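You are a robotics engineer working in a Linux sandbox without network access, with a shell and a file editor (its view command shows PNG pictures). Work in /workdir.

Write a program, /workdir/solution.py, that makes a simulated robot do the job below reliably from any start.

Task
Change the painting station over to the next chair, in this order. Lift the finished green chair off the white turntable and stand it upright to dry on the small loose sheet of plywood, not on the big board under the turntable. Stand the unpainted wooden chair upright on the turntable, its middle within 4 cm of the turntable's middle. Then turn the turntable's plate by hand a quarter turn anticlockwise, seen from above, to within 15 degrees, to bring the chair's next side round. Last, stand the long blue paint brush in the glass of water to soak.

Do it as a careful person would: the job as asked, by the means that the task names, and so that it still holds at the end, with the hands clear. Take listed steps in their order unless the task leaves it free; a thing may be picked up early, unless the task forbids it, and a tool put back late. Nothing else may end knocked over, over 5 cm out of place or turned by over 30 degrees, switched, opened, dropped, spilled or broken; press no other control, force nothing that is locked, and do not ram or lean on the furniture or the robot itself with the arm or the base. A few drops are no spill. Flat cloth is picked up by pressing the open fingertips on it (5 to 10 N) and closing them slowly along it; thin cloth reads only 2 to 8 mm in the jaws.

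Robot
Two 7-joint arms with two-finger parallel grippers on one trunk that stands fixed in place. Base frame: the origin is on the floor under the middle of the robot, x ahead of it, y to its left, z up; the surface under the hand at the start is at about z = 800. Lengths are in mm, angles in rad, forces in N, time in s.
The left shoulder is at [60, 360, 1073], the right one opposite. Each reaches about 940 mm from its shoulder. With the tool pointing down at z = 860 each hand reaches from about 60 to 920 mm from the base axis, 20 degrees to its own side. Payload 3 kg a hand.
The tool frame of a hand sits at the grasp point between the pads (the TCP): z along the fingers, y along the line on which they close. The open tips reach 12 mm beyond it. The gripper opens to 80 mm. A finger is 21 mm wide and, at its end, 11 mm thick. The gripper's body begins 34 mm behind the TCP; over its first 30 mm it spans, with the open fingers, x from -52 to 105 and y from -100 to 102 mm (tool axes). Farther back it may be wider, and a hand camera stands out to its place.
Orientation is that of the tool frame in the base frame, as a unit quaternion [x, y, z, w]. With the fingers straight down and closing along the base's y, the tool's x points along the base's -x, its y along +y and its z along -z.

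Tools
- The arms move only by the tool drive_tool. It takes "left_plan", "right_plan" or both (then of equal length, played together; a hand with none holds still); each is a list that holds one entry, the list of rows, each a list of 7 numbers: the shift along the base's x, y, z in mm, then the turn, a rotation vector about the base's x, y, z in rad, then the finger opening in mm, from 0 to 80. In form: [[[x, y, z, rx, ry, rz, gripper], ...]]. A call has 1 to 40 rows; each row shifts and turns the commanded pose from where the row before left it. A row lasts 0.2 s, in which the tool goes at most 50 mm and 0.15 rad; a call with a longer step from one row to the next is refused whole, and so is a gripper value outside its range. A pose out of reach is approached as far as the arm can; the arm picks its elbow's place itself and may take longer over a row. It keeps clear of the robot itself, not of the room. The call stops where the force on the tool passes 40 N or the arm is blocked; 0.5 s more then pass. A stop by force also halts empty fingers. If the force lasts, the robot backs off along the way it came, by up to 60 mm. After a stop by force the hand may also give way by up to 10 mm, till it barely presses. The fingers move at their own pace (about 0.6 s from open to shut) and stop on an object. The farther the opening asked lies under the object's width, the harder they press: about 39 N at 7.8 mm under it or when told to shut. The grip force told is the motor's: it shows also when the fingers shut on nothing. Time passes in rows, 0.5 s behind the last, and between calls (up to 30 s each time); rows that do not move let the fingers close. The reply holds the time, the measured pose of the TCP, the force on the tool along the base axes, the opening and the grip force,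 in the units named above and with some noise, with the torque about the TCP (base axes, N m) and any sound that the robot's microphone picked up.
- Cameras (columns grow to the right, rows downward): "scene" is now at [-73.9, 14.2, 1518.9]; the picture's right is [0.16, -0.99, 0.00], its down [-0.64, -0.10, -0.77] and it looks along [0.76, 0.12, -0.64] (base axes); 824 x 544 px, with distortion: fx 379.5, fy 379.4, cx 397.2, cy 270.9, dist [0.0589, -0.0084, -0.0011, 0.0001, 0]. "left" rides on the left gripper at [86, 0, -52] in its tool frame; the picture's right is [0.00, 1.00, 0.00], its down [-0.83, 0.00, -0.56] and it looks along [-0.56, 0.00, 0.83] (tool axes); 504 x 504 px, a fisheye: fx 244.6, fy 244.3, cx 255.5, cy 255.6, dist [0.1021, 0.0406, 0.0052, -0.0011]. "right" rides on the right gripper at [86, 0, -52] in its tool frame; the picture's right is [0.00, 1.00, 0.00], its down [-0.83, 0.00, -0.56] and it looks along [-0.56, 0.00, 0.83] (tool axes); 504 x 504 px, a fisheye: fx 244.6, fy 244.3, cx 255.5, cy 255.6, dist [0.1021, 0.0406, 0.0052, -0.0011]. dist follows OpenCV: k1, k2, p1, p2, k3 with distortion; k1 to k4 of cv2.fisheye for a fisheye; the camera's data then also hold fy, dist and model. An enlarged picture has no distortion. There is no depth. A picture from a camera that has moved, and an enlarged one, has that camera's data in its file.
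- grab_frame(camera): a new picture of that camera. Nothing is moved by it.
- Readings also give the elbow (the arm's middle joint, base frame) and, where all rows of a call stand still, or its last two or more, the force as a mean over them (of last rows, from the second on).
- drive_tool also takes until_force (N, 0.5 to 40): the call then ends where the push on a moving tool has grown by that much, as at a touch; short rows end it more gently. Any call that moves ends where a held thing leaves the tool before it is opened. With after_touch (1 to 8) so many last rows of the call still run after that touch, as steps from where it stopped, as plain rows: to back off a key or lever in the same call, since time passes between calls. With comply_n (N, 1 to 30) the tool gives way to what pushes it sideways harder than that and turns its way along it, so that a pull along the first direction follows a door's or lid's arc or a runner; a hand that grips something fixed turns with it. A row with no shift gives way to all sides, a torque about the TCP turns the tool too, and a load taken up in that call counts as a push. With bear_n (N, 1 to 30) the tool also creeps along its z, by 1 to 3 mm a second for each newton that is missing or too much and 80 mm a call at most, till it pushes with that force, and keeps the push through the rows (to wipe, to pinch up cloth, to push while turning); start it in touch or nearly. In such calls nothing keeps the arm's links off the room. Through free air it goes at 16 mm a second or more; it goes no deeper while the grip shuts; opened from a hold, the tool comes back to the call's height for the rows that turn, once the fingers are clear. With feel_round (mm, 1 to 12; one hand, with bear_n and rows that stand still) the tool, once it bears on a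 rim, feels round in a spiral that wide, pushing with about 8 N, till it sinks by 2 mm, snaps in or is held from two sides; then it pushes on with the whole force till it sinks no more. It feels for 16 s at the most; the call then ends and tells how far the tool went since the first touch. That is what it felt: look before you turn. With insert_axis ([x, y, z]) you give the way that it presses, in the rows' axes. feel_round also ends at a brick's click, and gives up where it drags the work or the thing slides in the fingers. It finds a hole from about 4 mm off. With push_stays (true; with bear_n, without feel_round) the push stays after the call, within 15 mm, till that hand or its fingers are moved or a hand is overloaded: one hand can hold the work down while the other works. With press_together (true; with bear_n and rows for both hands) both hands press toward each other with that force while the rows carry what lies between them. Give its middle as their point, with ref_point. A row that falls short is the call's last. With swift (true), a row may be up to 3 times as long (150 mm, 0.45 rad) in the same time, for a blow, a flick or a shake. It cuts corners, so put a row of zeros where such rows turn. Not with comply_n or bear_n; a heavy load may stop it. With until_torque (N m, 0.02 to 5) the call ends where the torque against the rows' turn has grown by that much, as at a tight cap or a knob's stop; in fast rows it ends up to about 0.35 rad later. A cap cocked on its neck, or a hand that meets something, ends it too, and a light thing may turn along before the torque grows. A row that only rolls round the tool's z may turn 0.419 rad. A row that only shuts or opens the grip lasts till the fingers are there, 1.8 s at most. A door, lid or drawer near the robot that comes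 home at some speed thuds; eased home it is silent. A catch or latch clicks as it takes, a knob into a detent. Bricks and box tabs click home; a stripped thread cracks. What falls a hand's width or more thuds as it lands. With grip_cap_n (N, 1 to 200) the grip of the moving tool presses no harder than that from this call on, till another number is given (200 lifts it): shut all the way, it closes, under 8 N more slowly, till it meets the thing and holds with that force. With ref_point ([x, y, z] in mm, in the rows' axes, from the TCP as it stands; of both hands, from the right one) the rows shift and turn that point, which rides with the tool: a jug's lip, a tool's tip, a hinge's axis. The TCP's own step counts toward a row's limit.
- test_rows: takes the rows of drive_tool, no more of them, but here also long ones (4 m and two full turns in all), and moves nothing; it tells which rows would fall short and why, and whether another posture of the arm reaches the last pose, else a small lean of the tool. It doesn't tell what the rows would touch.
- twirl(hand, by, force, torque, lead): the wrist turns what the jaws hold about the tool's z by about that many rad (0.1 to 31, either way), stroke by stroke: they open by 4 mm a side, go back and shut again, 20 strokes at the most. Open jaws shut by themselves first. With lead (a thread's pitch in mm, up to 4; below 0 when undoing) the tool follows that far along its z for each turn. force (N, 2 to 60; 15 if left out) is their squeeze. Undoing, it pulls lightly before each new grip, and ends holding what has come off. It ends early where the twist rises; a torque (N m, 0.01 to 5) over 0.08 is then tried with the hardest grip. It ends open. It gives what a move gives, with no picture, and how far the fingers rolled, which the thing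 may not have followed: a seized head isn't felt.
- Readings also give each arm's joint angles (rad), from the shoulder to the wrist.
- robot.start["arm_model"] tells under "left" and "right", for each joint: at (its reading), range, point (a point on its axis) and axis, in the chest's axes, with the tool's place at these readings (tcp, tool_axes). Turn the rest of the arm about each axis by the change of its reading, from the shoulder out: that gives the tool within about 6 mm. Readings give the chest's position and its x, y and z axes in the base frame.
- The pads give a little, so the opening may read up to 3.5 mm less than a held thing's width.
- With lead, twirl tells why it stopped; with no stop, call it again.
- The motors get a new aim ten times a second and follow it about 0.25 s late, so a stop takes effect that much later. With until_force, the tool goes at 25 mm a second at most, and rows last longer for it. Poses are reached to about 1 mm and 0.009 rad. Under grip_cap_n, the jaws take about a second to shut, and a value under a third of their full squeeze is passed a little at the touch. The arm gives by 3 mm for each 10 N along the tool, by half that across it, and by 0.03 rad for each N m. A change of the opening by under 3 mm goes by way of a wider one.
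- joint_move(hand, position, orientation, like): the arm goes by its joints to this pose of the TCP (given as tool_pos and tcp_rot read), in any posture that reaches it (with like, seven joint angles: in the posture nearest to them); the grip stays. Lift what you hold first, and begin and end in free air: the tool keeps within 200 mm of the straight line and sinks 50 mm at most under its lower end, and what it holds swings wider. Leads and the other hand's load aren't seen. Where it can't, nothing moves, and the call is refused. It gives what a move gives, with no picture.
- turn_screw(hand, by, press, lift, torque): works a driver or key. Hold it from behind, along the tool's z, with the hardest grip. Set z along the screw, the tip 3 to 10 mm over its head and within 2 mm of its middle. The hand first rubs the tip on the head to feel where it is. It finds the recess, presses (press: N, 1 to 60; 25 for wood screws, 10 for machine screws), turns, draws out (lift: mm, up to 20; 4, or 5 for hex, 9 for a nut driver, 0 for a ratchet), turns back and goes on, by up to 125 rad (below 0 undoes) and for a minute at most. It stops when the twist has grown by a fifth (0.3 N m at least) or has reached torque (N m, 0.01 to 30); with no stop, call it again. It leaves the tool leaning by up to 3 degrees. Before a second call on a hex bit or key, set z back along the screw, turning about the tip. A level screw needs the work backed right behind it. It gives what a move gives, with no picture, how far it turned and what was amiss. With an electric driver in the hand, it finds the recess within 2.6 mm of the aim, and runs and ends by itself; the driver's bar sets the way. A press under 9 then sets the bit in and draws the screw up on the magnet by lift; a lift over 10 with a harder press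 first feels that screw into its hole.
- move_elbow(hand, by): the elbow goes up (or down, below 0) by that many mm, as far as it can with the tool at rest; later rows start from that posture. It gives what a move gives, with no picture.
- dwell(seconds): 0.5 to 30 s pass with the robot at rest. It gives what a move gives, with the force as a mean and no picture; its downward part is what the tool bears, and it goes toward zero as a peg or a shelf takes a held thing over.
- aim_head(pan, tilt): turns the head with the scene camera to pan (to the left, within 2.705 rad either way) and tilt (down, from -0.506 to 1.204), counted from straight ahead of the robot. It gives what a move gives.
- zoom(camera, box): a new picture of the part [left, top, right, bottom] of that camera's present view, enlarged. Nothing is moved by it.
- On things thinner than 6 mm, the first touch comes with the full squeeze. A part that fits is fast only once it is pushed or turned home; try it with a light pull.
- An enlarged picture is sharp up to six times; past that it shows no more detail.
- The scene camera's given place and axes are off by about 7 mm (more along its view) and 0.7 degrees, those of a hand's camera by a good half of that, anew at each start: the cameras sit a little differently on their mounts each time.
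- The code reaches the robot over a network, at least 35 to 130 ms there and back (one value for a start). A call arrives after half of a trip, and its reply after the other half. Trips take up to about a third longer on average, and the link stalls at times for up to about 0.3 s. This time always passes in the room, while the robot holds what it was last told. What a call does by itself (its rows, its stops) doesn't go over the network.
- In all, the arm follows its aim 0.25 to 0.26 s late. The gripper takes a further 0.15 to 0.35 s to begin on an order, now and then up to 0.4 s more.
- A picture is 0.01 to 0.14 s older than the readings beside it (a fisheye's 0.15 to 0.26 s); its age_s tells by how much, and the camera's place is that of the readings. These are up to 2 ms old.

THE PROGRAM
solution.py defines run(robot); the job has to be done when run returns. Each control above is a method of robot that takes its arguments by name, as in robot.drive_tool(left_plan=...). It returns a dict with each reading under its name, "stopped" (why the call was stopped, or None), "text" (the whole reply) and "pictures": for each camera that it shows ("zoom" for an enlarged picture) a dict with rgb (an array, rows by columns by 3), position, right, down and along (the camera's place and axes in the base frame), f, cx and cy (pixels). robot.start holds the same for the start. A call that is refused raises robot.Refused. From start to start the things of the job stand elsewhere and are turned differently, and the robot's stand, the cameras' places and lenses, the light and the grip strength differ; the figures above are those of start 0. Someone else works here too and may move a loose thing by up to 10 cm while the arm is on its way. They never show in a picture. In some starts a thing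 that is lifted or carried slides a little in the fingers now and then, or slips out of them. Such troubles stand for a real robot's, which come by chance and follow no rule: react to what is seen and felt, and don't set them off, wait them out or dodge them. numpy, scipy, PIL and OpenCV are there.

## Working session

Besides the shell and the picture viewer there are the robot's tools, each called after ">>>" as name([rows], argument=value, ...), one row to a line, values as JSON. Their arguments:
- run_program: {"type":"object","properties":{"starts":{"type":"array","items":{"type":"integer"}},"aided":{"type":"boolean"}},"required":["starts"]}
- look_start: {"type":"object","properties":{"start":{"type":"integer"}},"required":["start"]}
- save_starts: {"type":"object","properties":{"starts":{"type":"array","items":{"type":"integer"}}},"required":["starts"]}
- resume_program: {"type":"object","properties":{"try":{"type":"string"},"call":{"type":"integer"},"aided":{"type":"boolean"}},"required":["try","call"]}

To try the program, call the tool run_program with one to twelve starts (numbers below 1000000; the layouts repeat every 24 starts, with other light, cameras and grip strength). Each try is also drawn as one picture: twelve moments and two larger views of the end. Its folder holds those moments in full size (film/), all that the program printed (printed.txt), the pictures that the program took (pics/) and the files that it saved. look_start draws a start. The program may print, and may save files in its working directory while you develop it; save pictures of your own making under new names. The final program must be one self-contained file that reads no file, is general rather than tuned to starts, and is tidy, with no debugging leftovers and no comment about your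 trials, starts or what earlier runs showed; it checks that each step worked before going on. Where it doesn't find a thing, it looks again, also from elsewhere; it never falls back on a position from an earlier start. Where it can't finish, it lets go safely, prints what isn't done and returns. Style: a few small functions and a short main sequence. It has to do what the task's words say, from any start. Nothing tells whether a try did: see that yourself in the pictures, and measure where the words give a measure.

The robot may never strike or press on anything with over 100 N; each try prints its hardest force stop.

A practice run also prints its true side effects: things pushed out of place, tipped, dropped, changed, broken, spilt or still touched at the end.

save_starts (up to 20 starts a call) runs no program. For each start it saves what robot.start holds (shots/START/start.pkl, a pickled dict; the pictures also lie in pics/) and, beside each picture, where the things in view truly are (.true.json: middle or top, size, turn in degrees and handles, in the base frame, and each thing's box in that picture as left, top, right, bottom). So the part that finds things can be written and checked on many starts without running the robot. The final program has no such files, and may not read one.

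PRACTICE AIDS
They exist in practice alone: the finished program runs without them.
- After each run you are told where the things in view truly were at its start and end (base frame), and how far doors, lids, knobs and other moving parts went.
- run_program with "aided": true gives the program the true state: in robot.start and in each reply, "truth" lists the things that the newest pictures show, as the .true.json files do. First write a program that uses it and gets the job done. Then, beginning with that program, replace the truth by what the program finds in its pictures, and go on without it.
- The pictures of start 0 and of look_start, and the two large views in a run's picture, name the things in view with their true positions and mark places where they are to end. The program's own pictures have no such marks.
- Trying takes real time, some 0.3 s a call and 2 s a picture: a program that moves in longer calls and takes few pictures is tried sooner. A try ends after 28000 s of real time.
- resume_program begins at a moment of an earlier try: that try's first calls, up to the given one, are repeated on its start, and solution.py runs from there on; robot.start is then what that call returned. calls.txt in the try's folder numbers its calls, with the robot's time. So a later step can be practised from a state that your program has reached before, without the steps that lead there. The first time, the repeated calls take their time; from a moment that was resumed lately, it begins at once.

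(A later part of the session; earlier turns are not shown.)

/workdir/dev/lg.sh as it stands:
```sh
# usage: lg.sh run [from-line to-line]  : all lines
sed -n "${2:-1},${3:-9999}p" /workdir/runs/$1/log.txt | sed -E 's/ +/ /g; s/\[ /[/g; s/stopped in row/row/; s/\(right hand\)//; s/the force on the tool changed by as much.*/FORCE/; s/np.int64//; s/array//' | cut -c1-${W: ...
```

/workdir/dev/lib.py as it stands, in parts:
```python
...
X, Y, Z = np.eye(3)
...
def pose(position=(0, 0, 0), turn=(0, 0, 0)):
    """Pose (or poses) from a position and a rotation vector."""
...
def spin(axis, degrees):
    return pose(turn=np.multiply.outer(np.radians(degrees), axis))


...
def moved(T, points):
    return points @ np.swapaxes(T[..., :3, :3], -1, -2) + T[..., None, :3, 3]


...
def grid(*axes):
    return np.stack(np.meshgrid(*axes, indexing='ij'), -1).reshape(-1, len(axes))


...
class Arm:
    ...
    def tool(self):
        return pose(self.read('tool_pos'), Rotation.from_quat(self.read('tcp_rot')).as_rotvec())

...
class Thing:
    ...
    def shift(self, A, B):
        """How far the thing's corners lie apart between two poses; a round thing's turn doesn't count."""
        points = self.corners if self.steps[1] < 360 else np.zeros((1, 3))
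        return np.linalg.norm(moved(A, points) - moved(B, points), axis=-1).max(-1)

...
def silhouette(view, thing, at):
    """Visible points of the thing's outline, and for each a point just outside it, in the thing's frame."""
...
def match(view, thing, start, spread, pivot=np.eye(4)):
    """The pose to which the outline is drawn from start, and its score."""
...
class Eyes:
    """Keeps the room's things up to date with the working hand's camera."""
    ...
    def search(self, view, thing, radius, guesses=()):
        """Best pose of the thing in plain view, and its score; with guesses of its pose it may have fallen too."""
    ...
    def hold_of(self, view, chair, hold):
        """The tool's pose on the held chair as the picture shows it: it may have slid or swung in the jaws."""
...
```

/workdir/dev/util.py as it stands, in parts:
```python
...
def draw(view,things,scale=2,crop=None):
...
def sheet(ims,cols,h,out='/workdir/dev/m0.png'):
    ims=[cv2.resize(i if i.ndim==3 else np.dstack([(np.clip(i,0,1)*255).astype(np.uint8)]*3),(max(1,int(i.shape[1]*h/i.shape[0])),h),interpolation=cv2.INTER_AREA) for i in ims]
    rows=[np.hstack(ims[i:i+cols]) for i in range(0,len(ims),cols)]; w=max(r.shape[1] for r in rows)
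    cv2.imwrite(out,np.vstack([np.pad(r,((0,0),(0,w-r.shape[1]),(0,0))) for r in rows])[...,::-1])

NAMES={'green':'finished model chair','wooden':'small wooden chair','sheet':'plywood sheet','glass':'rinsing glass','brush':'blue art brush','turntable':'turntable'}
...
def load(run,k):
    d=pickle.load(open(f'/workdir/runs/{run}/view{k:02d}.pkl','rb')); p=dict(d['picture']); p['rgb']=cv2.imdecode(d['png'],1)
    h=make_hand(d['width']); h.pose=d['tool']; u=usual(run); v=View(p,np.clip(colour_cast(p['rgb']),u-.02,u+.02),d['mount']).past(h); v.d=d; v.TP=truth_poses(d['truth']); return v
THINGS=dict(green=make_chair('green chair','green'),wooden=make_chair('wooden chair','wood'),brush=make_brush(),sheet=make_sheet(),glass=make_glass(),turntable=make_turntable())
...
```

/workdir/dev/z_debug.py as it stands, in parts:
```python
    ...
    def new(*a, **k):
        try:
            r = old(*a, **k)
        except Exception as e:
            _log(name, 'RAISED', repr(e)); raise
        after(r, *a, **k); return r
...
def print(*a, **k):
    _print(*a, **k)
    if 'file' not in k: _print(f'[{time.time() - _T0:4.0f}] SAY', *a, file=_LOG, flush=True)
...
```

View /workdir/runs/012_start113/film.png

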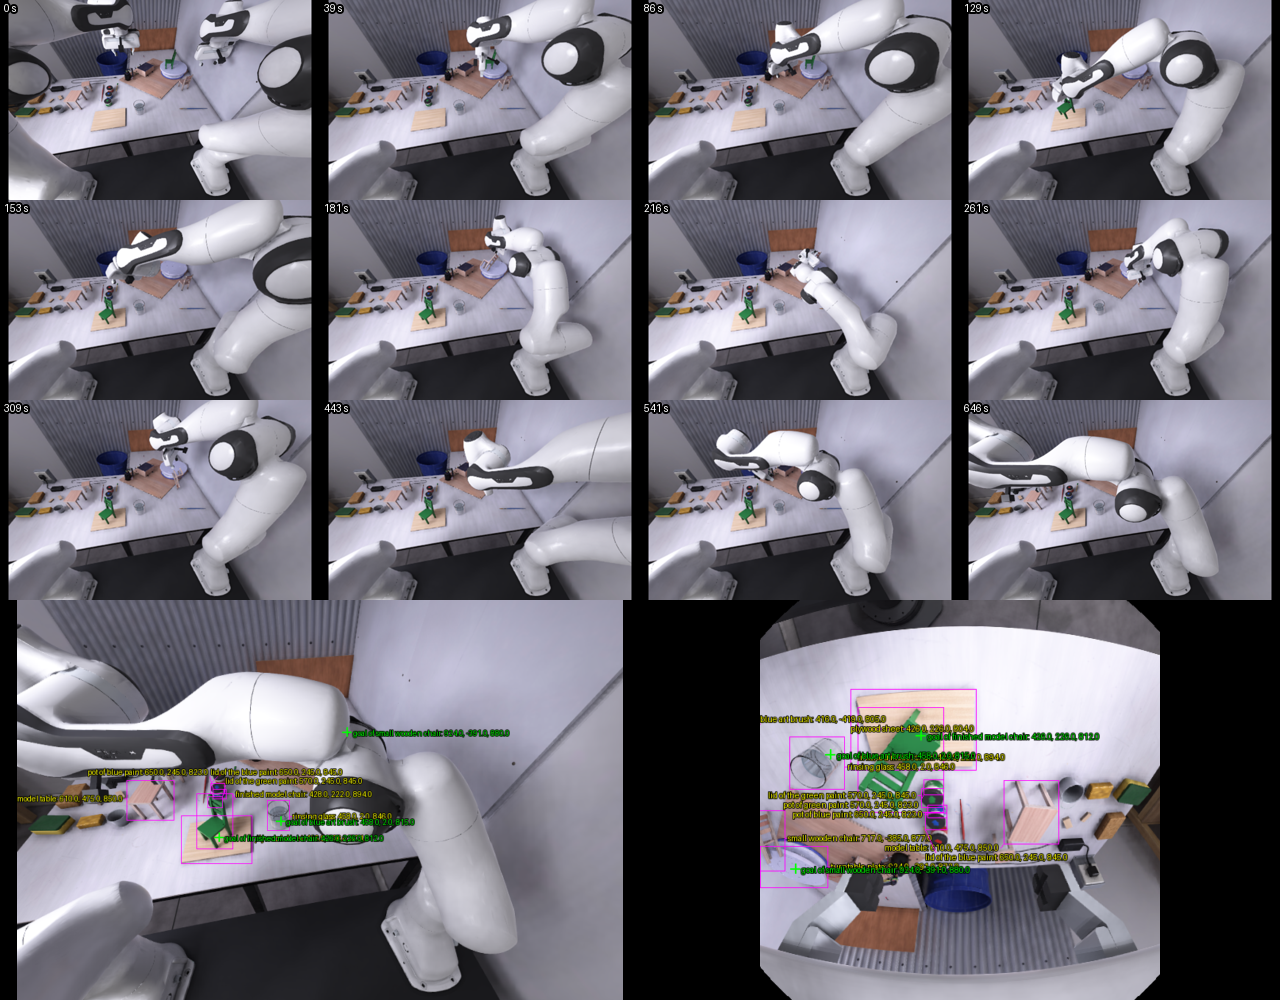

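```bash
cd /workdir/dev; cat show.py; python show.py 012_start113 13,14,15,16,22,23,29,30,31 wooden; W=200 sh lg.sh 012_start113 | awk '/VIEW 26/{f=1} f' | grep -v joint | head -40
```

```text
from util import *
# show.py run k,k,k [thing]  : views with the believed pose (next view's record) drawn, mask darkened
run=sys.argv[1]; ims=[]
for k in map(int,sys.argv[2].split(',')):
    v=load(run,k); th=[]
    for n in sys.argv[3].split(',') if len(sys.argv)>3 else []:
        if n in v.TP: th.append((THINGS[n],v.TP[n]))
    im=draw(v,th,1); cv2.putText(im,str(k),(5,20),0,.7,(255,255,0),2); ims.append(im)
sheet(ims,3,504)
[602] #116 VIEW 26 q [0.35, 0.28, -0.32, 1.86, -0.06, 1.27, 0.06]
[604] hold wooden chair shift 0.0 [599.7 -396.4 945.2] yaw -179.5 tilt 0.1 assumed [599.7 -396.4 945.2] yaw -179.5 tilt 0.1
[605] track brush True 1.00 [415.2 -421.6 803.6] yaw 83.6 tilt 0.0
[607] #117 drive r t 272.3 [626.3 -358.7 1002. ] F [0.4 -0.4 -0.6] w 7.6 
[609] #118 drive r t 275.1 [624.9 -358. 958.1] F [0.5 0. -0.6] w 7.6 {'until_force': 3} 
[614] #119 drive r t 281.1 [625.6 -357.9 925.4] F [-0.6 -0.3 0.6] w 7.6 {'until_force': 2.2} 
[617] #121 VIEW 27 q [0.37, 0.39, -0.35, 1.93, -0.03, 1.11, 0.05]
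[618] hold wooden chair shift 0.0 [599.9 -397.4 868.4] yaw -179.4 tilt 0.4 assumed [599.9 -397.4 868.4] yaw -179.4 tilt 0.4
[618] put RAISED Failed('the wooden chair did not come to rest where it should')
[622] #122 drive r t 288.2 [627.2 -358. 872.5] F [-0.2 -0.2 -0.8] w 7.6 {'until_force': 2.5} row 20 : FORCE
[623] #123 drive r t 290.4 [627.2 -358. 872.5] F [-0.3 0.2 0.4] w 43.9 
[625] #124 drive r t 292.4 [642.8 -346.8 939.2] F [-0.7 -0.1 -0.2] w 43.9 
[626] #125 drive r t 294.2 [644.4 -347.4 1095.9] F [0.5 0.1 -0.6] w 43.9 
[627] #126 drive r t 296.4 [644.2 -347.1 1095.9] F [0.2 -0.1 -0.7] w 79.6 
[631] #129 VIEW 28 q [0.38, 0.14, 0.03, 1.8, -0.5, 1.55, 0.08]
[638] search wooden chair 150 0.47 [668.3 -267.7 859.8] yaw -86.2 tilt 79.6
[648] #135 VIEW 29 q [-0.11, 0.2, -0.0, 1.67, 0.06, 1.4, -2.74]
[673] search wooden chair 280 0.51 [751.2 -381.5 897. ] yaw -2.2 tilt 0.0
[688] #138 VIEW 30 q [0.57, 0.65, 0.01, 1.05, -0.7, 1.92, -2.25]
[733] search wooden chair inf 0.51 [732.5 -393.4 869.1] yaw 111.3 tilt 53.2
[749] #141 VIEW 31 q [0.25, 0.68, -0.02, 1.02, -0.39, 1.54, -1.87]
[797] search wooden chair inf 0.64 [723.5 -384.6 877.5] yaw -172.5 tilt 11.7
[820] #145 VIEW 32 q [-0.09, -0.71, 0.03, 2.67, 0.16, 1.2, -1.7]
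[889] search wooden chair inf 0.60 [387.6 49. 884. ] yaw -0.5 tilt 56.0
[908] #149 VIEW 33 q [0.92, -0.34, 0.48, 2.35, -0.49, 1.11, -0.4]
[957] search wooden chair inf 0.49 [198.7 601.6 861.5] yaw 179.8 tilt 77.4
[975] #152 VIEW 34 q [0.54, -0.72, 0.35, 2.64, -0.58, 1.43, 0.04]
[1024] search wooden chair inf 0.45 [646.3 -71.9 902.6] yaw -132.6 tilt 20.8
[1042] #156 VIEW 35 q [0.75, 0.6, 0.08, 1.23, -0.34, 2.41, -0.32]
[1068] search wooden chair inf 0.44 [736.2 -363.3 839.9] yaw 105.8 tilt 132.5
[1084] #162 VIEW 36 q [0.94, 0.64, 0.03, 1.08, -0.59, 1.61, -2.22]
[1143] search wooden chair inf 0.65 [495.9 164.4 891. ] yaw 1.5 tilt 19.9
[1160] #166 VIEW 37 q [0.85, 0.24, 0.22, 1.67, -0.04, 1.66, -3.11]
[1183] search wooden chair inf 0.63 [571.5 -104.5 875.4] yaw 139.3 tilt 52.1
[1197] #169 VIEW 38 q [1.17, 0.58, 0.1, 1.22, -0.47, 1.24, -2.32]
[1241] search wooden chair inf 0.72 [439.7 312.8 902.7] yaw -90.2 tilt 11.8
[1262] #175 VIEW 39 q [1.14, 0.63, 0.07, 0.97, -0.17, 1.49, 1.2]
[1305] search wooden chair inf 0.68 [408. 297. 896.5] yaw 90.8 tilt 35.0
[1305] SAY Gave up: the wooden chair was not found. Not done: stand the wooden chair on the turntable; turn the plate a quarter turn; stand the brush in the glass
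[1305] END
```

View /workdir/dev/m0.png

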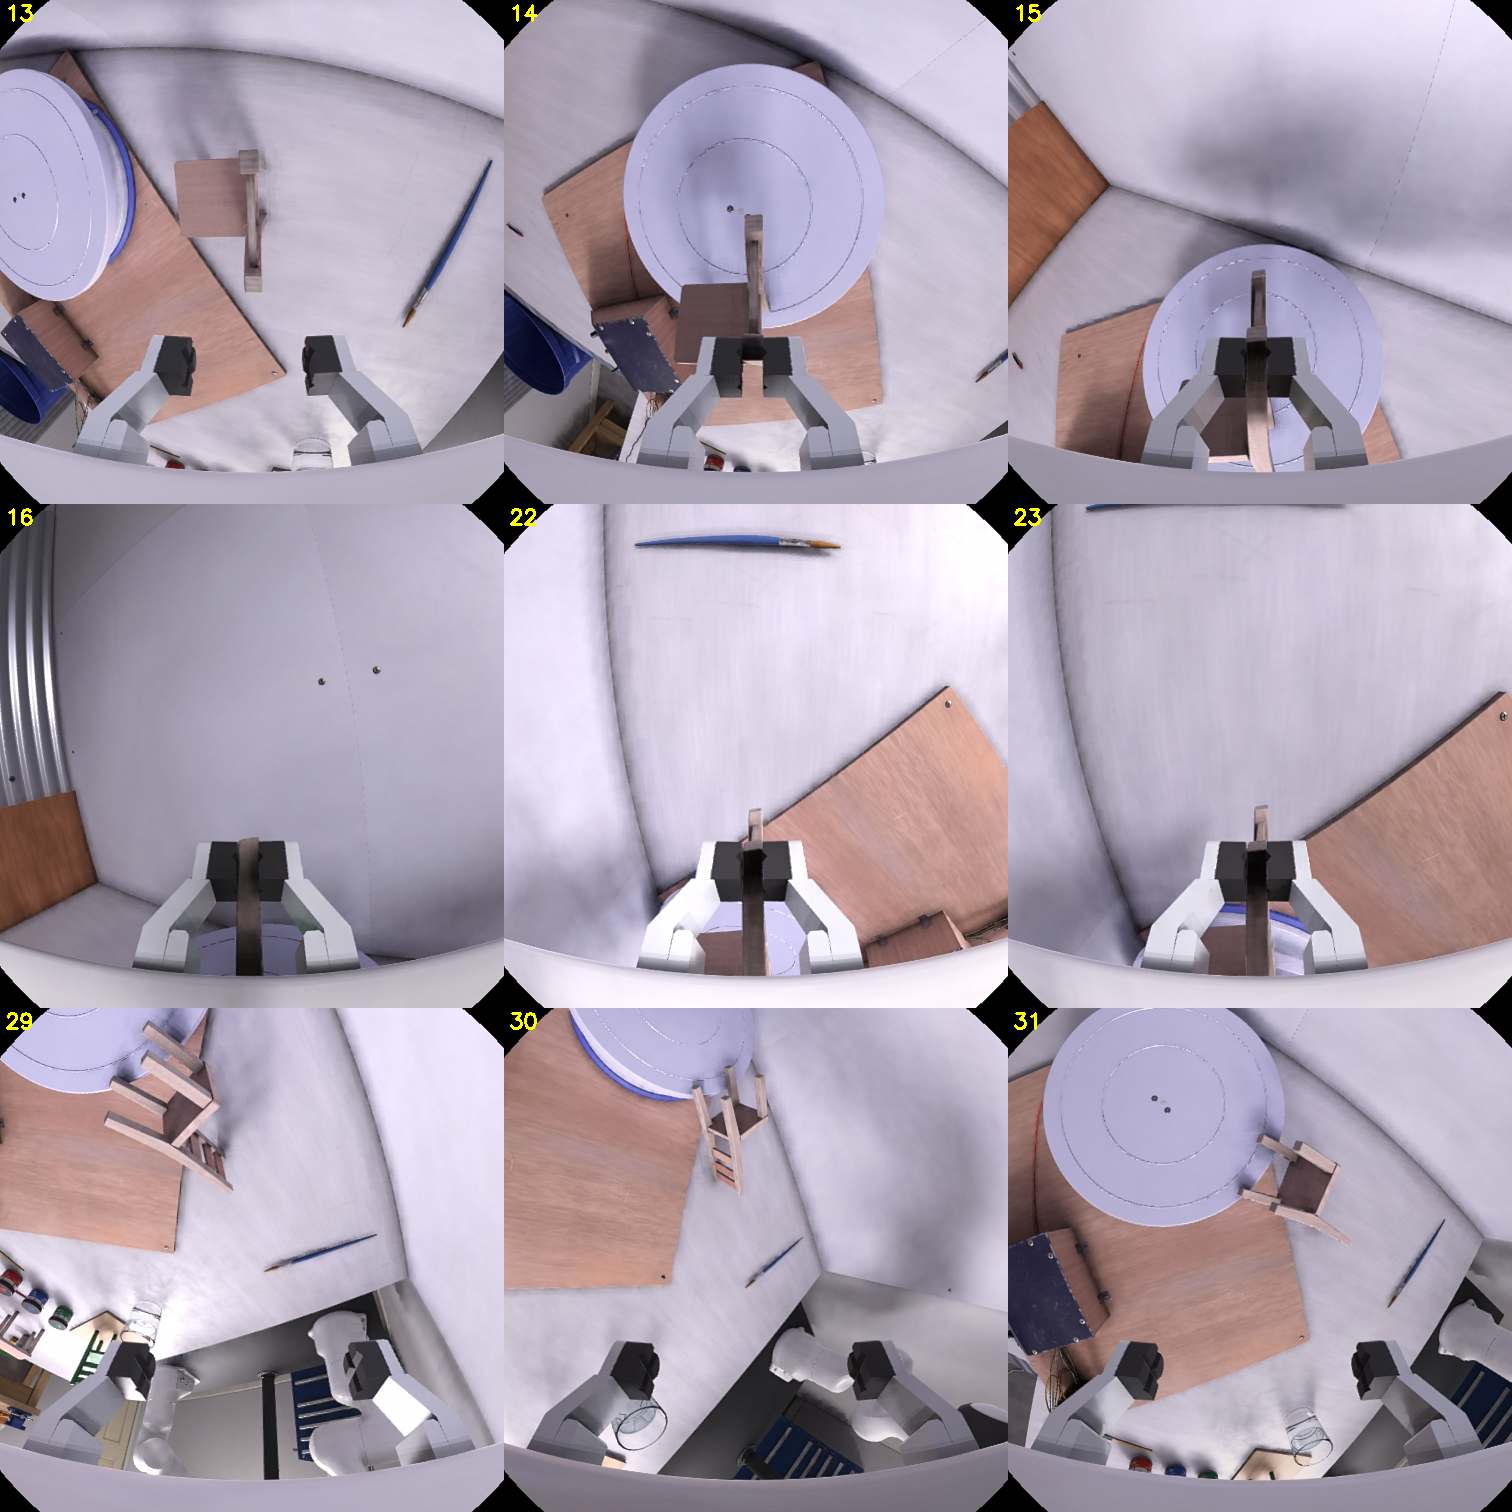

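```bash
cd /workdir/dev; W=165 sh lg.sh 012_start115 | awk '/PLAN/{f=1} f' | grep -v -E 'joint|track (ply|glass|green)|VIEW' | awk '/Done: stand the green/{f=1} f' | cut -d']' -f2- | sed 's/drive r //; s/until_force/uf/'| head -130
```

```text
 SAY Done: stand the green chair on the plywood sheet
 PLAN wooden chair to turntable ((81), 67, ([0., 31., 63.]), 'z', [0.57, -0.41, -0.71])
 track wooden chair True 0.86 [668. -416.5 885. ] yaw 51.9 tilt 0.0
 #102 t 287.9 [605. -368.2 911.6] F [0. -0.1 0.7] w 80.0 
 track wooden chair True 0.92 [669. -416.9 885. ] yaw 52.3 tilt 0.0
 #105 t 293.6 [643.9 -395.8 862.9] F [-0.4 0.5 0.1] w 80.0 {'uf': 3} 
 #106 t 295.7 [644.1 -396.3 863. ] F [-0.1 0. -0.1] w 68.6 
 pick ok
 #107 t 298.3 [643.6 -396.3 932.3] F [-1. 0.1 0.4] w 0.1 row 9 : the held thing left the tool; the commanded pose is now the measured one 
 put RAISED Failed('the hand was stopped: row 9 : the held thing left the tool; the commanded pose is now the measured one')
 SAY Trying again: the hand was stopped: row 9 : the held thing left the tool; the commanded pose is now the measured one
 #108 t 300.2 [646.4 -395.7 1087.1] F [0. 0.6 0. ] w 0.1 
 #109 t 302.6 [645.7 -395.8 1087.4] F [0. 0.9 -0.2] w 79.9 
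 search wooden chair 150 0.67 [754. -444.9 833.1] yaw 72.9 tilt 99.4
 search wooden chair 150 0.82 [747.1 -443.8 838.6] yaw 72.7 tilt 84.0
 search wooden chair 280 0.76 [749. -443.9 836.1] yaw 72.5 tilt 83.1
 track brush True 0.85 [497.8 -356.3 803.6] yaw 105.9 tilt 0.0
 PLAN wooden chair to board ((198), 9, ([0., 36., 65.]), 'z', [0.11, -0.04, -0.99])
 track brush True 0.93 [493.4 -354.9 803.6] yaw 105.9 tilt 0.0
 track wooden chair True 0.81 [747. -448.2 838.7] yaw 72.4 tilt 84.2
 #126 t 370.6 [717.4 -439.8 939.8] F [-0.5 0.9 -0.1] w 29.9 
 track wooden chair True 0.88 [747.6 -447.5 838.1] yaw 72.8 tilt 84.3
 #129 t 376.5 [724. -439.4 873.7] F [-0.1 -0.1 -0.3] w 29.9 {'uf': 3} 
 #130 t 378.9 [725. -439.2 873.5] F [0.4 0.2 1.1] w 8.3 
 pick ok
 #131 t 382.4 [725.6 -437.9 1004. ] F [0.4 1.1 -0.7] w 8.3 
 #132 t 386.7 [695.2 -174.6 1016.1] F [-0.5 0.7 0.1] w 0.0 row 19 : the held thing left the tool; the commanded pose is now the measured one 
 put RAISED Failed('the hand was stopped: row 19 : the held thing left the tool; the commanded pose is now the measured one')
 SAY Trying again: the hand was stopped: row 19 : the held thing left the tool; the commanded pose is now the measured one
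 #133 t 387.9 [696. -173.8 1083.7] F [-0.1 -0.8 -0.3] w 0.0 
 #134 t 390.4 [696.7 -174.5 1083.6] F [-0.2 -0.4 0.3] w 79.8 
 search wooden chair 150 0.55 [706.5 -189.9 846.7] yaw -59.8 tilt 85.1
 search wooden chair 280 0.45 [770.2 21.8 907.4] yaw -126.8 tilt 27.3
 search wooden chair inf 0.49 [678.7 -136.4 917.6] yaw 47.3 tilt 16.9
 search wooden chair inf 0.55 [734. -163.1 891.2] yaw -127.5 tilt 13.6
 search wooden chair inf 0.63 [629.4 -191.9 861.9] yaw -132.4 tilt 55.0
 search wooden chair inf 0.67 [669.3 -170.2 840.6] yaw -157.0 tilt 91.4
 search wooden chair inf 0.76 [669. -163.2 846.5] yaw -134.1 tilt 91.4
 track brush True 0.97 [493.1 -349.7 803.6] yaw 106.8 tilt 0.0
 PLAN wooden chair to turntable ((169), 8, ([-28. , -34.7, 127. ]), 'z', [-0.02, -0.02, -1.0])
 track brush True 0.76 [492.1 -358. 803.6] yaw 106.6 tilt 0.0
 track wooden chair True 0.86 [666.8 -164.2 844.9] yaw 176.1 tilt 91.8
 #166 t 630.6 [726.4 -155.4 939.8] F [1.1 0.1 0. ] w 43.9 
 track wooden chair True 0.82 [668. -164.2 843.8] yaw -160.5 tilt 91.9
 #169 t 637.0 [721.8 -154.7 869.9] F [-0.5 0.1 0.9] w 43.9 {'uf': 3} 
 #170 t 639.4 [721.8 -154.9 869.7] F [0.4 -0.2 -0.2] w 9.8 
 pick ok
 #171 t 644.0 [722.5 -156.2 1043.7] F [-0.1 0.1 -0.3] w 9.8 
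 #172 t 650.1 [932.1 -347.5 1102.8] F [-0.5 0.3 -0.4] w 9.9 
 hold wooden chair shift 3.8 [973.6 -338.5 1060.3] yaw -41.6 tilt 0.6 assumed [975.3 -340.1 1061.3] yaw -41.5 tilt 0.3
 track turntable True 0.54 [974.1 -340.3 800. ] yaw -12.0 tilt 0.0
 #175 t 653.9 [933.2 -348.5 1103.9] F [-0.2 -0.5 -0.5] w 9.9 
 #176 t 658.7 [933.1 -349.3 1025.7] F [-0.6 0.5 -0.1] w 9.9 {'uf': 3} 
 #177 t 660.4 [932. -348.5 1023.7] F [0.5 0.2 1.3] w 8.9 {'uf': 2.2} row 5 : FORCE
 hold wooden chair shift 120.7 [948.6 -316.4 979.6] yaw -29.7 tilt 52.8 assumed [973.5 -339.7 981. ] yaw -42.0 tilt 0.2
 put RAISED Failed('there is no way to set the wooden chair down')
 SAY Trying again: there is no way to set the wooden chair down
 #180 t 666.5 [931.9 -349.7 1107.2] F [0.5 -0.1 -1.2] w 8.9 
 #181 t 669.5 [745.7 -143.4 1067.2] F [0.8 -0.3 -1.1] w 8.9 
 hold wooden chair shift 119.6 [766.5 -114.4 1021.5] yaw -33.3 tilt 52.1 assumed [789.7 -139.1 1026. ] yaw -45.2 tilt 0.3
 put RAISED Failed('there is no way to set the wooden chair down')
 #184 t 681.0 [745.9 -143.2 957.6] F [-0.2 -0.5 0.3] w 8.9 {'uf': 2.5} row 39 : FORCE
 #185 t 683.5 [745.9 -143.2 957.6] F [-0.4 0.7 0.1] w 43.8 
 #186 t 685.5 [696.8 -93.7 957.5] F [0.9 1.3 -0.5] w 43.8 
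 #187 t 687.3 [697.2 -92.8 1126. ] F [0.7 0.3 -0.5] w 43.8 
 #188 t 689.8 [697. -93. 1125.7] F [-0.4 0.1 0.1] w 80.0 
 search wooden chair 150 0.67 [793.8 -135. 897. ] yaw -45.4 tilt 0.0
 search wooden chair 150 0.70 [789.5 -133.1 897. ] yaw -46.0 tilt 0.0
 track brush True 0.81 [496.1 -357.2 803.6] yaw 105.7 tilt 0.0
 PLAN wooden chair to turntable ((121), 8, ([-28. , -34.9, 128.2]), 'z', [0.7, -0.67, -0.26])
 track wooden chair True 0.69 [792.1 -135.2 897. ] yaw -45.0 tilt 0.0
 #199 t 758.0 [698.2 -94.7 959.6] F [0.7 -0.1 0. ] w 43.6 
 track wooden chair True 0.67 [791.3 -135.1 897. ] yaw -45.3 tilt 0.0
 #202 t 765.5 [746.2 -139.8 937.7] F [0.4 -0.6 0.1] w 43.6 {'uf': 3} 
 #203 t 767.9 [746.1 -139.7 937.8] F [-0.9 0.5 0.1] w 10.0 
 pick ok
 #204 t 770.8 [746. -139.5 1036.7] F [0.9 0.8 -1.7] w 10.0 
 #205 t 773.6 [929. -334.9 1036.5] F [-0.3 -0.5 -0.3] w 10.0 
 hold wooden chair shift 3.9 [973.7 -340.7 993.5] yaw -56.8 tilt 1.4 assumed [974. -339.5 995.3] yaw -56.7 tilt 0.1
 track turntable True 0.84 [972.6 -339.5 800. ] yaw -12.0 tilt 0.0
 #208 t 777.7 [928.6 -335.1 1036.2] F [0.7 -0.8 -1.7] w 10.0 
 #209 t 778.9 [928. -333. 1023.2] F [0.2 -0.1 0. ] w 10.0 {'uf': 3} 
 #210 t 782.4 [928. -333.8 1010.2] F [-0.7 -0.2 0.1] w 10.0 {'uf': 2.2} row 14 : FORCE
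 hold wooden chair shift 4.3 [973.7 -339.9 965.3] yaw -56.9 tilt 1.1 assumed [972.1 -338.7 967. ] yaw -57.1 tilt 0.2
 #213 t 787.6 [928. -333.7 1010.5] F [0.3 -0.3 -0.6] w 43.8 
 #214 t 789.6 [889. -278.1 1029.3] F [0.6 -0.5 0.3] w 43.8 
 #215 t 790.8 [890.9 -278.2 1111. ] F [-0.1 0.3 0.6] w 43.8 
 put ok
 #216 t 793.1 [890.8 -277.8 1111.4] F [0.3 0.2 -0.3] w 79.7 
 search wooden chair 150 0.80 [973.9 -337.7 965. ] yaw -57.7 tilt 0.0
 SAY Done: stand the wooden chair on the turntable
 #222 t 804.4 [925.1 -215.3 1088.2] F [-0.4 0. -0.8] w 0.0 
 #223 t 806.9 [939.9 -221.4 926.2] F [-0.8 0.6 -0.8] w 0.0 
 #224 t 808.7 [936.4 -224.5 902.9] F [-0.4 1. 0. ] w 0.0 {'uf': 3} 
 #225 t 812.9 [936.9 -222.5 895.7] F [0.4 0.6 0.1] w 0.0 {'uf': 2.2} row 18 : FORCE
 #226 t 820.7 [855.5 -373.7 895.7] F [0.1 1.2 3.8] w 0.0 {'bear_n': 4} 
 #227 t 822.5 [856.2 -375.1 924.4] F [-0.5 -0.7 0.2] w 0.0 
 #228 t 824.9 [843.4 -368.5 1086.1] F [-0.3 0.3 -0.3] w 0.0 
 drag_plate ok
 #229 t 827.4 [843.5 -368.4 1086.3] F [0.5 -0.1 -0.6] w 80.1 
 search wooden chair 150 0.84 [970. -338.9 965. ] yaw 30.9 tilt 0.0
 SAY Done: turn the plate a quarter turn
 PLAN brush to glass ((0), 6, ([-37., 0., 9.]), 'z', [0.0, 0.0, -1.0])
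 track brush True 0.98 [495. -350.6 803.6] yaw 105.2 tilt 0.0
 #237 t 842.4 [505.3 -385.5 881. ] F [-0.6 0.8 -0.4] w 33.6 
 track brush True 0.98 [496.2 -349.5 803.6] yaw 104.9 tilt 0.0
 #240 t 848.1 [505.4 -384.7 820.7] F [0.4 0.2 0.2] w 33.6 {'uf': 3} 
 #241 t 851.9 [505.3 -385.4 812. ] F [-1.2 0.6 1.1] w 33.6 {'uf': 2.2} row 16 : FORCE
 #242 t 852.9 [504.2 -385.9 813. ] F [-0.9 -0.1 0.1] w 33.6 
 #243 t 855.1 [504. -385.9 813. ] F [-0.1 -0.1 0.3] w 0.0 
 #244 t 857.5 [504. -385.9 813. ] F [0.5 -0.5 0.2] w 34.0 
 #245 t 859.7 [505.3 -386.6 882.9] F [-0.4 0. -0.8] w 34.0 
 #246 t 861.7 [505.4 -386.5 1082.4] F [1.3 -0.4 0.3] w 34.0 
 pick RAISED Failed('the jaws closed to 0 mm, not on the brush')
 SAY Trying again: the jaws closed to 0 mm, not on the brush
 #247 t 864.3 [505.2 -386.1 1082.9] F [1.1 1.4 0.2] w 79.5 
 search brush 150 0.96 [522.4 -311.5 803.6] yaw 104.0 tilt 0.0
 PLAN brush to glass ((0), 6, ([-37., 0., 9.]), 'z', [0.0, 0.0, -1.0])
 track brush True 0.98 [525.6 -310. 803.6] yaw 102.7 tilt 0.0
 #256 t 881.6 [533.7 -347.2 880.7] F [0. -0.2 0.7] w 33.9 
 track brush True 0.99 [527.2 -309.8 803.6] yaw 102.7 tilt 0.0
 #259 t 887.4 [535.1 -345. 822. ] F [0.5 0.3 -0.1] w 33.9 {'uf': 3} 
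 #260 t 891.6 [536.3 -343.9 812.1] F [-0.5 0.8 1.1] w 33.9 {'uf': 2.2} row 18 : FORCE
 #261 t 892.4 [536.3 -345.2 812.9] F [-0.6 0.5 -0.3] w 33.9 
 #262 t 894.6 [536.3 -345.2 812.9] F [0.6 0.6 0.5] w 5.4 
 pick ok
 #263 t 898.9 [536. -346.6 956.4] F [-0.6 0.3 -0.8] w 5.4 
 #264 t 905.5 [487.2 -215.6 1089.3] F [-0.1 -0.3 -0.7] w 5.3 
 #267 t 909.8 [465.1 -95.3 1089.3] F [0. 0.7 -1.4] w 5.3 
 #268 t 916.0 [462. -96. 980.] F [-0.1 -0.6 0.6] w 5.3 {'uf': 3} 
```

```bash
cd /workdir/dev; cat > hb.py <<'E'
# benchmark of hold_of on logged pictures
from util import *
import re,lib
def cases(pats):
    for f in sorted(sum([glob.glob(f'/workdir/runs/{p}*/log.txt') for p in pats],[])):
        run=f.split('/')[3]; k=None
        for l in open(f):
            m=re.search(r'VIEW (\d+)',l)
            if m: k=int(m[1])
            m=re.search(r'hold (\w+) chair shift ([\d.]+) \[(.*?)\] yaw (\S+) tilt (\S+)(.*)assumed \[(.*?)\] yaw (\S+) tilt (\S+)',l)
            if m and float(m[9])<3 and os.path.exists(f'/workdir/runs/{run}/view{k:02d}.pkl'):
                at=pose(np.array(m[7].split(),float)-85*Z)@spin(Z,float(m[8])); yield run,k,m[1],at,float(m[2]),float(m[5])
def ask(v,name,at):
    class E: pass
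    E.arm=E(); E.arm.tool=v.d['tool']; hold=np.linalg.inv(at)@v.d['tool']
    return v.d['tool']@np.linalg.inv(Eyes.hold_of(E,v,THINGS[name],hold))
if __name__=='__main__':
  for n,(run,k,name,at,old,oldtilt) in enumerate(cases(sys.argv[2:])):
    if n%2!=int(sys.argv[1]): continue
    v=load(run,k); new=ask(v,name,at); c=moved(new,85*Z[None])[0]; tilt=np.degrees(np.arccos(min(1,new[2,2]))); t=v.d['truth'].get(NAMES[name]); s=THINGS[name].shift(new,at)
    err=np.linalg.norm(c-t['centre']) if t else 0; 
    if s>9 or old>9 or err>6 or (t and abs(tilt-t['tilt'])>4): print(run,k,name,f'old {old:.0f} {oldtilt:.0f} new {s:.0f} tilt {tilt:.0f} d',(c-moved(at,85*Z[None])[0]).round(),'TRUE' if t else '',(t['centre']-moved(at,85*Z[None])[0]).round() if t else '',t['tilt'] if t else '','toolz',v.d['tool'][2,2].round(1),'w',v.d['width'],flush=True)
  print('of',n+1)
E
(OMP_NUM_THREADS=1 timeout 570 python hb.py 0 009 010 011 012 > /tmp/a0.txt &  OMP_NUM_THREADS=1 timeout 570 python hb.py 1 009 010 011 012 > /tmp/a1.txt; wait); sort /tmp/a0.txt /tmp/a1.txt
```

```text
009_start5 15 wooden old 0 0 new 11 tilt 5 d [ 1. -0. -3.] TRUE [ 3.  1. -2.] 5 toolz -0.3 w 68.9
009_start5 6 green old 35 11 new 35 tilt 11 d [ -9.   4. -16.] TRUE [ -8.   6. -13.] 9 toolz -0.8 w 66.7
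010_start24 13 green old 39 10 new 39 tilt 10 d [-14. -10. -14.] TRUE [-17. -13. -24.] 9 toolz -1.0 w 8.3
010_start24 14 green old 15 1 new 14 tilt 1 d [  1.  -1. -14.] TRUE [ -2.  -2. -10.] 1 toolz -0.9 w 8.3
010_start29 6 green old 9 2 new 9 tilt 2 d [-2.  4. -3.] TRUE [-5.  3. -3.] 3 toolz -0.8 w 66.6
010_start30 12 green old 107 33 new 107 tilt 33 d [-11.  38.  31.] TRUE [-12.  37.  31.] 33 toolz -0.3 w 9.0
010_start42 9 green old 10 1 new 10 tilt 1 d [-3.  1. -8.] TRUE [-2. -3. -6.] 1 toolz -0.9 w 8.7
011_start24 13 wooden old 10 4 new 10 tilt 4 d [ 3.  1. -2.] TRUE [ 2. -0. -6.] 4 toolz -0.4 w 67.0
011_start29 11 wooden old 16 5 new 16 tilt 5 d [-1.  6. -5.] TRUE [-3.  5. -6.] 6 toolz -0.4 w 66.7
011_start51 12 wooden old 16 4 new 15 tilt 4 d [ 0.  5. -8.] TRUE [ -3.   5. -11.] 4 toolz -0.3 w 9.4
011_start51 7 green old 13 2 new 17 tilt 4 d [ -0.   5. -11.] TRUE [ -3.   4. -11.] 3 toolz -0.9 w 9.1
011_start70 9 green old 10 0 new 10 tilt 0 d [ -2.   1. -10.] TRUE [-0. -3. -8.] 0 toolz -1.0 w 8.9
012_start113 14 wooden old 136 50 new 136 tilt 50 d [-25.  48. -11.]    toolz -1.0 w 7.8
012_start113 15 wooden old 156 55 new 157 tilt 55 d [-31.  59.  -5.]    toolz -0.4 w 7.8
012_start114 10 green old 7 1 new 9 tilt 2 d [-1.  4. -6.]    toolz -0.9 w 9.3
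012_start114 9 green old 4 1 new 14 tilt 5 d [-2.  4. -6.]    toolz -0.9 w 9.3
012_start115 18 green old 10 2 new 10 tilt 2 d [-5.  4. -2.]    toolz 0.2 w 66.3
012_start115 38 wooden old 121 53 new 121 tilt 53 d [-25.  23.  -1.]    toolz -0.0 w 8.8
012_start115 39 wooden old 120 52 new 119 tilt 52 d [-23.  25.  -5.]    toolz 0.0 w 8.9
of 126
of 126
```

```bash
cd /workdir/dev; cat > t40.py <<'E'
from hb import *
ims=[]
for run,k,name,at,old,ot in cases(['012_start113','012_start115']):
    if old<100 or k==15: continue
    v=load(run,k); tool=v.d['tool']; hold=np.linalg.inv(at)@tool; ch=THINGS[name]
    down,swing=grid((0,10,20,30),np.arange(-60,61,10)).T
    starts=pose(-np.outer(down,Z))@tool@spin(Y,swing)@np.linalg.inv(hold)
    R=[match(v,ch,s,(6,1.5,6,.02,.15,.02),hold) for s in starts]; seen=[]
    for p,s in sorted(R,key=lambda r:-r[1]):
        if all(ch.shift(p,o)>12 for o in seen) and len(seen)<4:
            seen.append(p); tilt=np.degrees(np.arccos(min(1,p[2,2]))); d=((p@hold)[:3,3]-tool[:3,3]).round()
            print(run,k,f'{s:.2f} tilt {tilt:.0f} slide',d,'lowest',moved(p,ch.corners)[:,2].min().round(),'n',len(silhouette(v,ch,p)[0]))
            if len(seen)<4: ims.append(draw(v,[(ch,p)],2)[300:950,200:800])
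sheet(ims,3,520)
E
OMP_NUM_THREADS=1 python t40.py
```

```text
012_start113 14 0.82 tilt 48 slide [ -2.   7. -31.] lowest 883.0 n 135
012_start113 14 0.71 tilt 52 slide [ -0.   2. -28.] lowest 891.0 n 134
012_start113 14 0.68 tilt 50 slide [  0.  -0. -20.] lowest 896.0 n 131
012_start113 14 0.62 tilt 62 slide [-2.  1. -3.] lowest 932.0 n 101
012_start115 38 0.99 tilt 3 slide [  1.   2. -17.] lowest 879.0 n 72
012_start115 38 0.91 tilt 61 slide [  2.   1. -11.] lowest 901.0 n 18
012_start115 38 0.91 tilt 63 slide [ 3. -1. -3.] lowest 912.0 n 24
012_start115 38 0.91 tilt 52 slide [  3.  -0. -11.] lowest 889.0 n 18
012_start115 39 0.93 tilt 4 slide [ -1.   4. -18.] lowest 920.0 n 60
012_start115 39 0.91 tilt 63 slide [ 3. -1. -3.] lowest 954.0 n 25
012_start115 39 0.89 tilt 3 slide [ -0.   4. -21.] lowest 920.0 n 70
012_start115 39 0.88 tilt 61 slide [  2.   0. -11.] lowest 942.0 n 19
```

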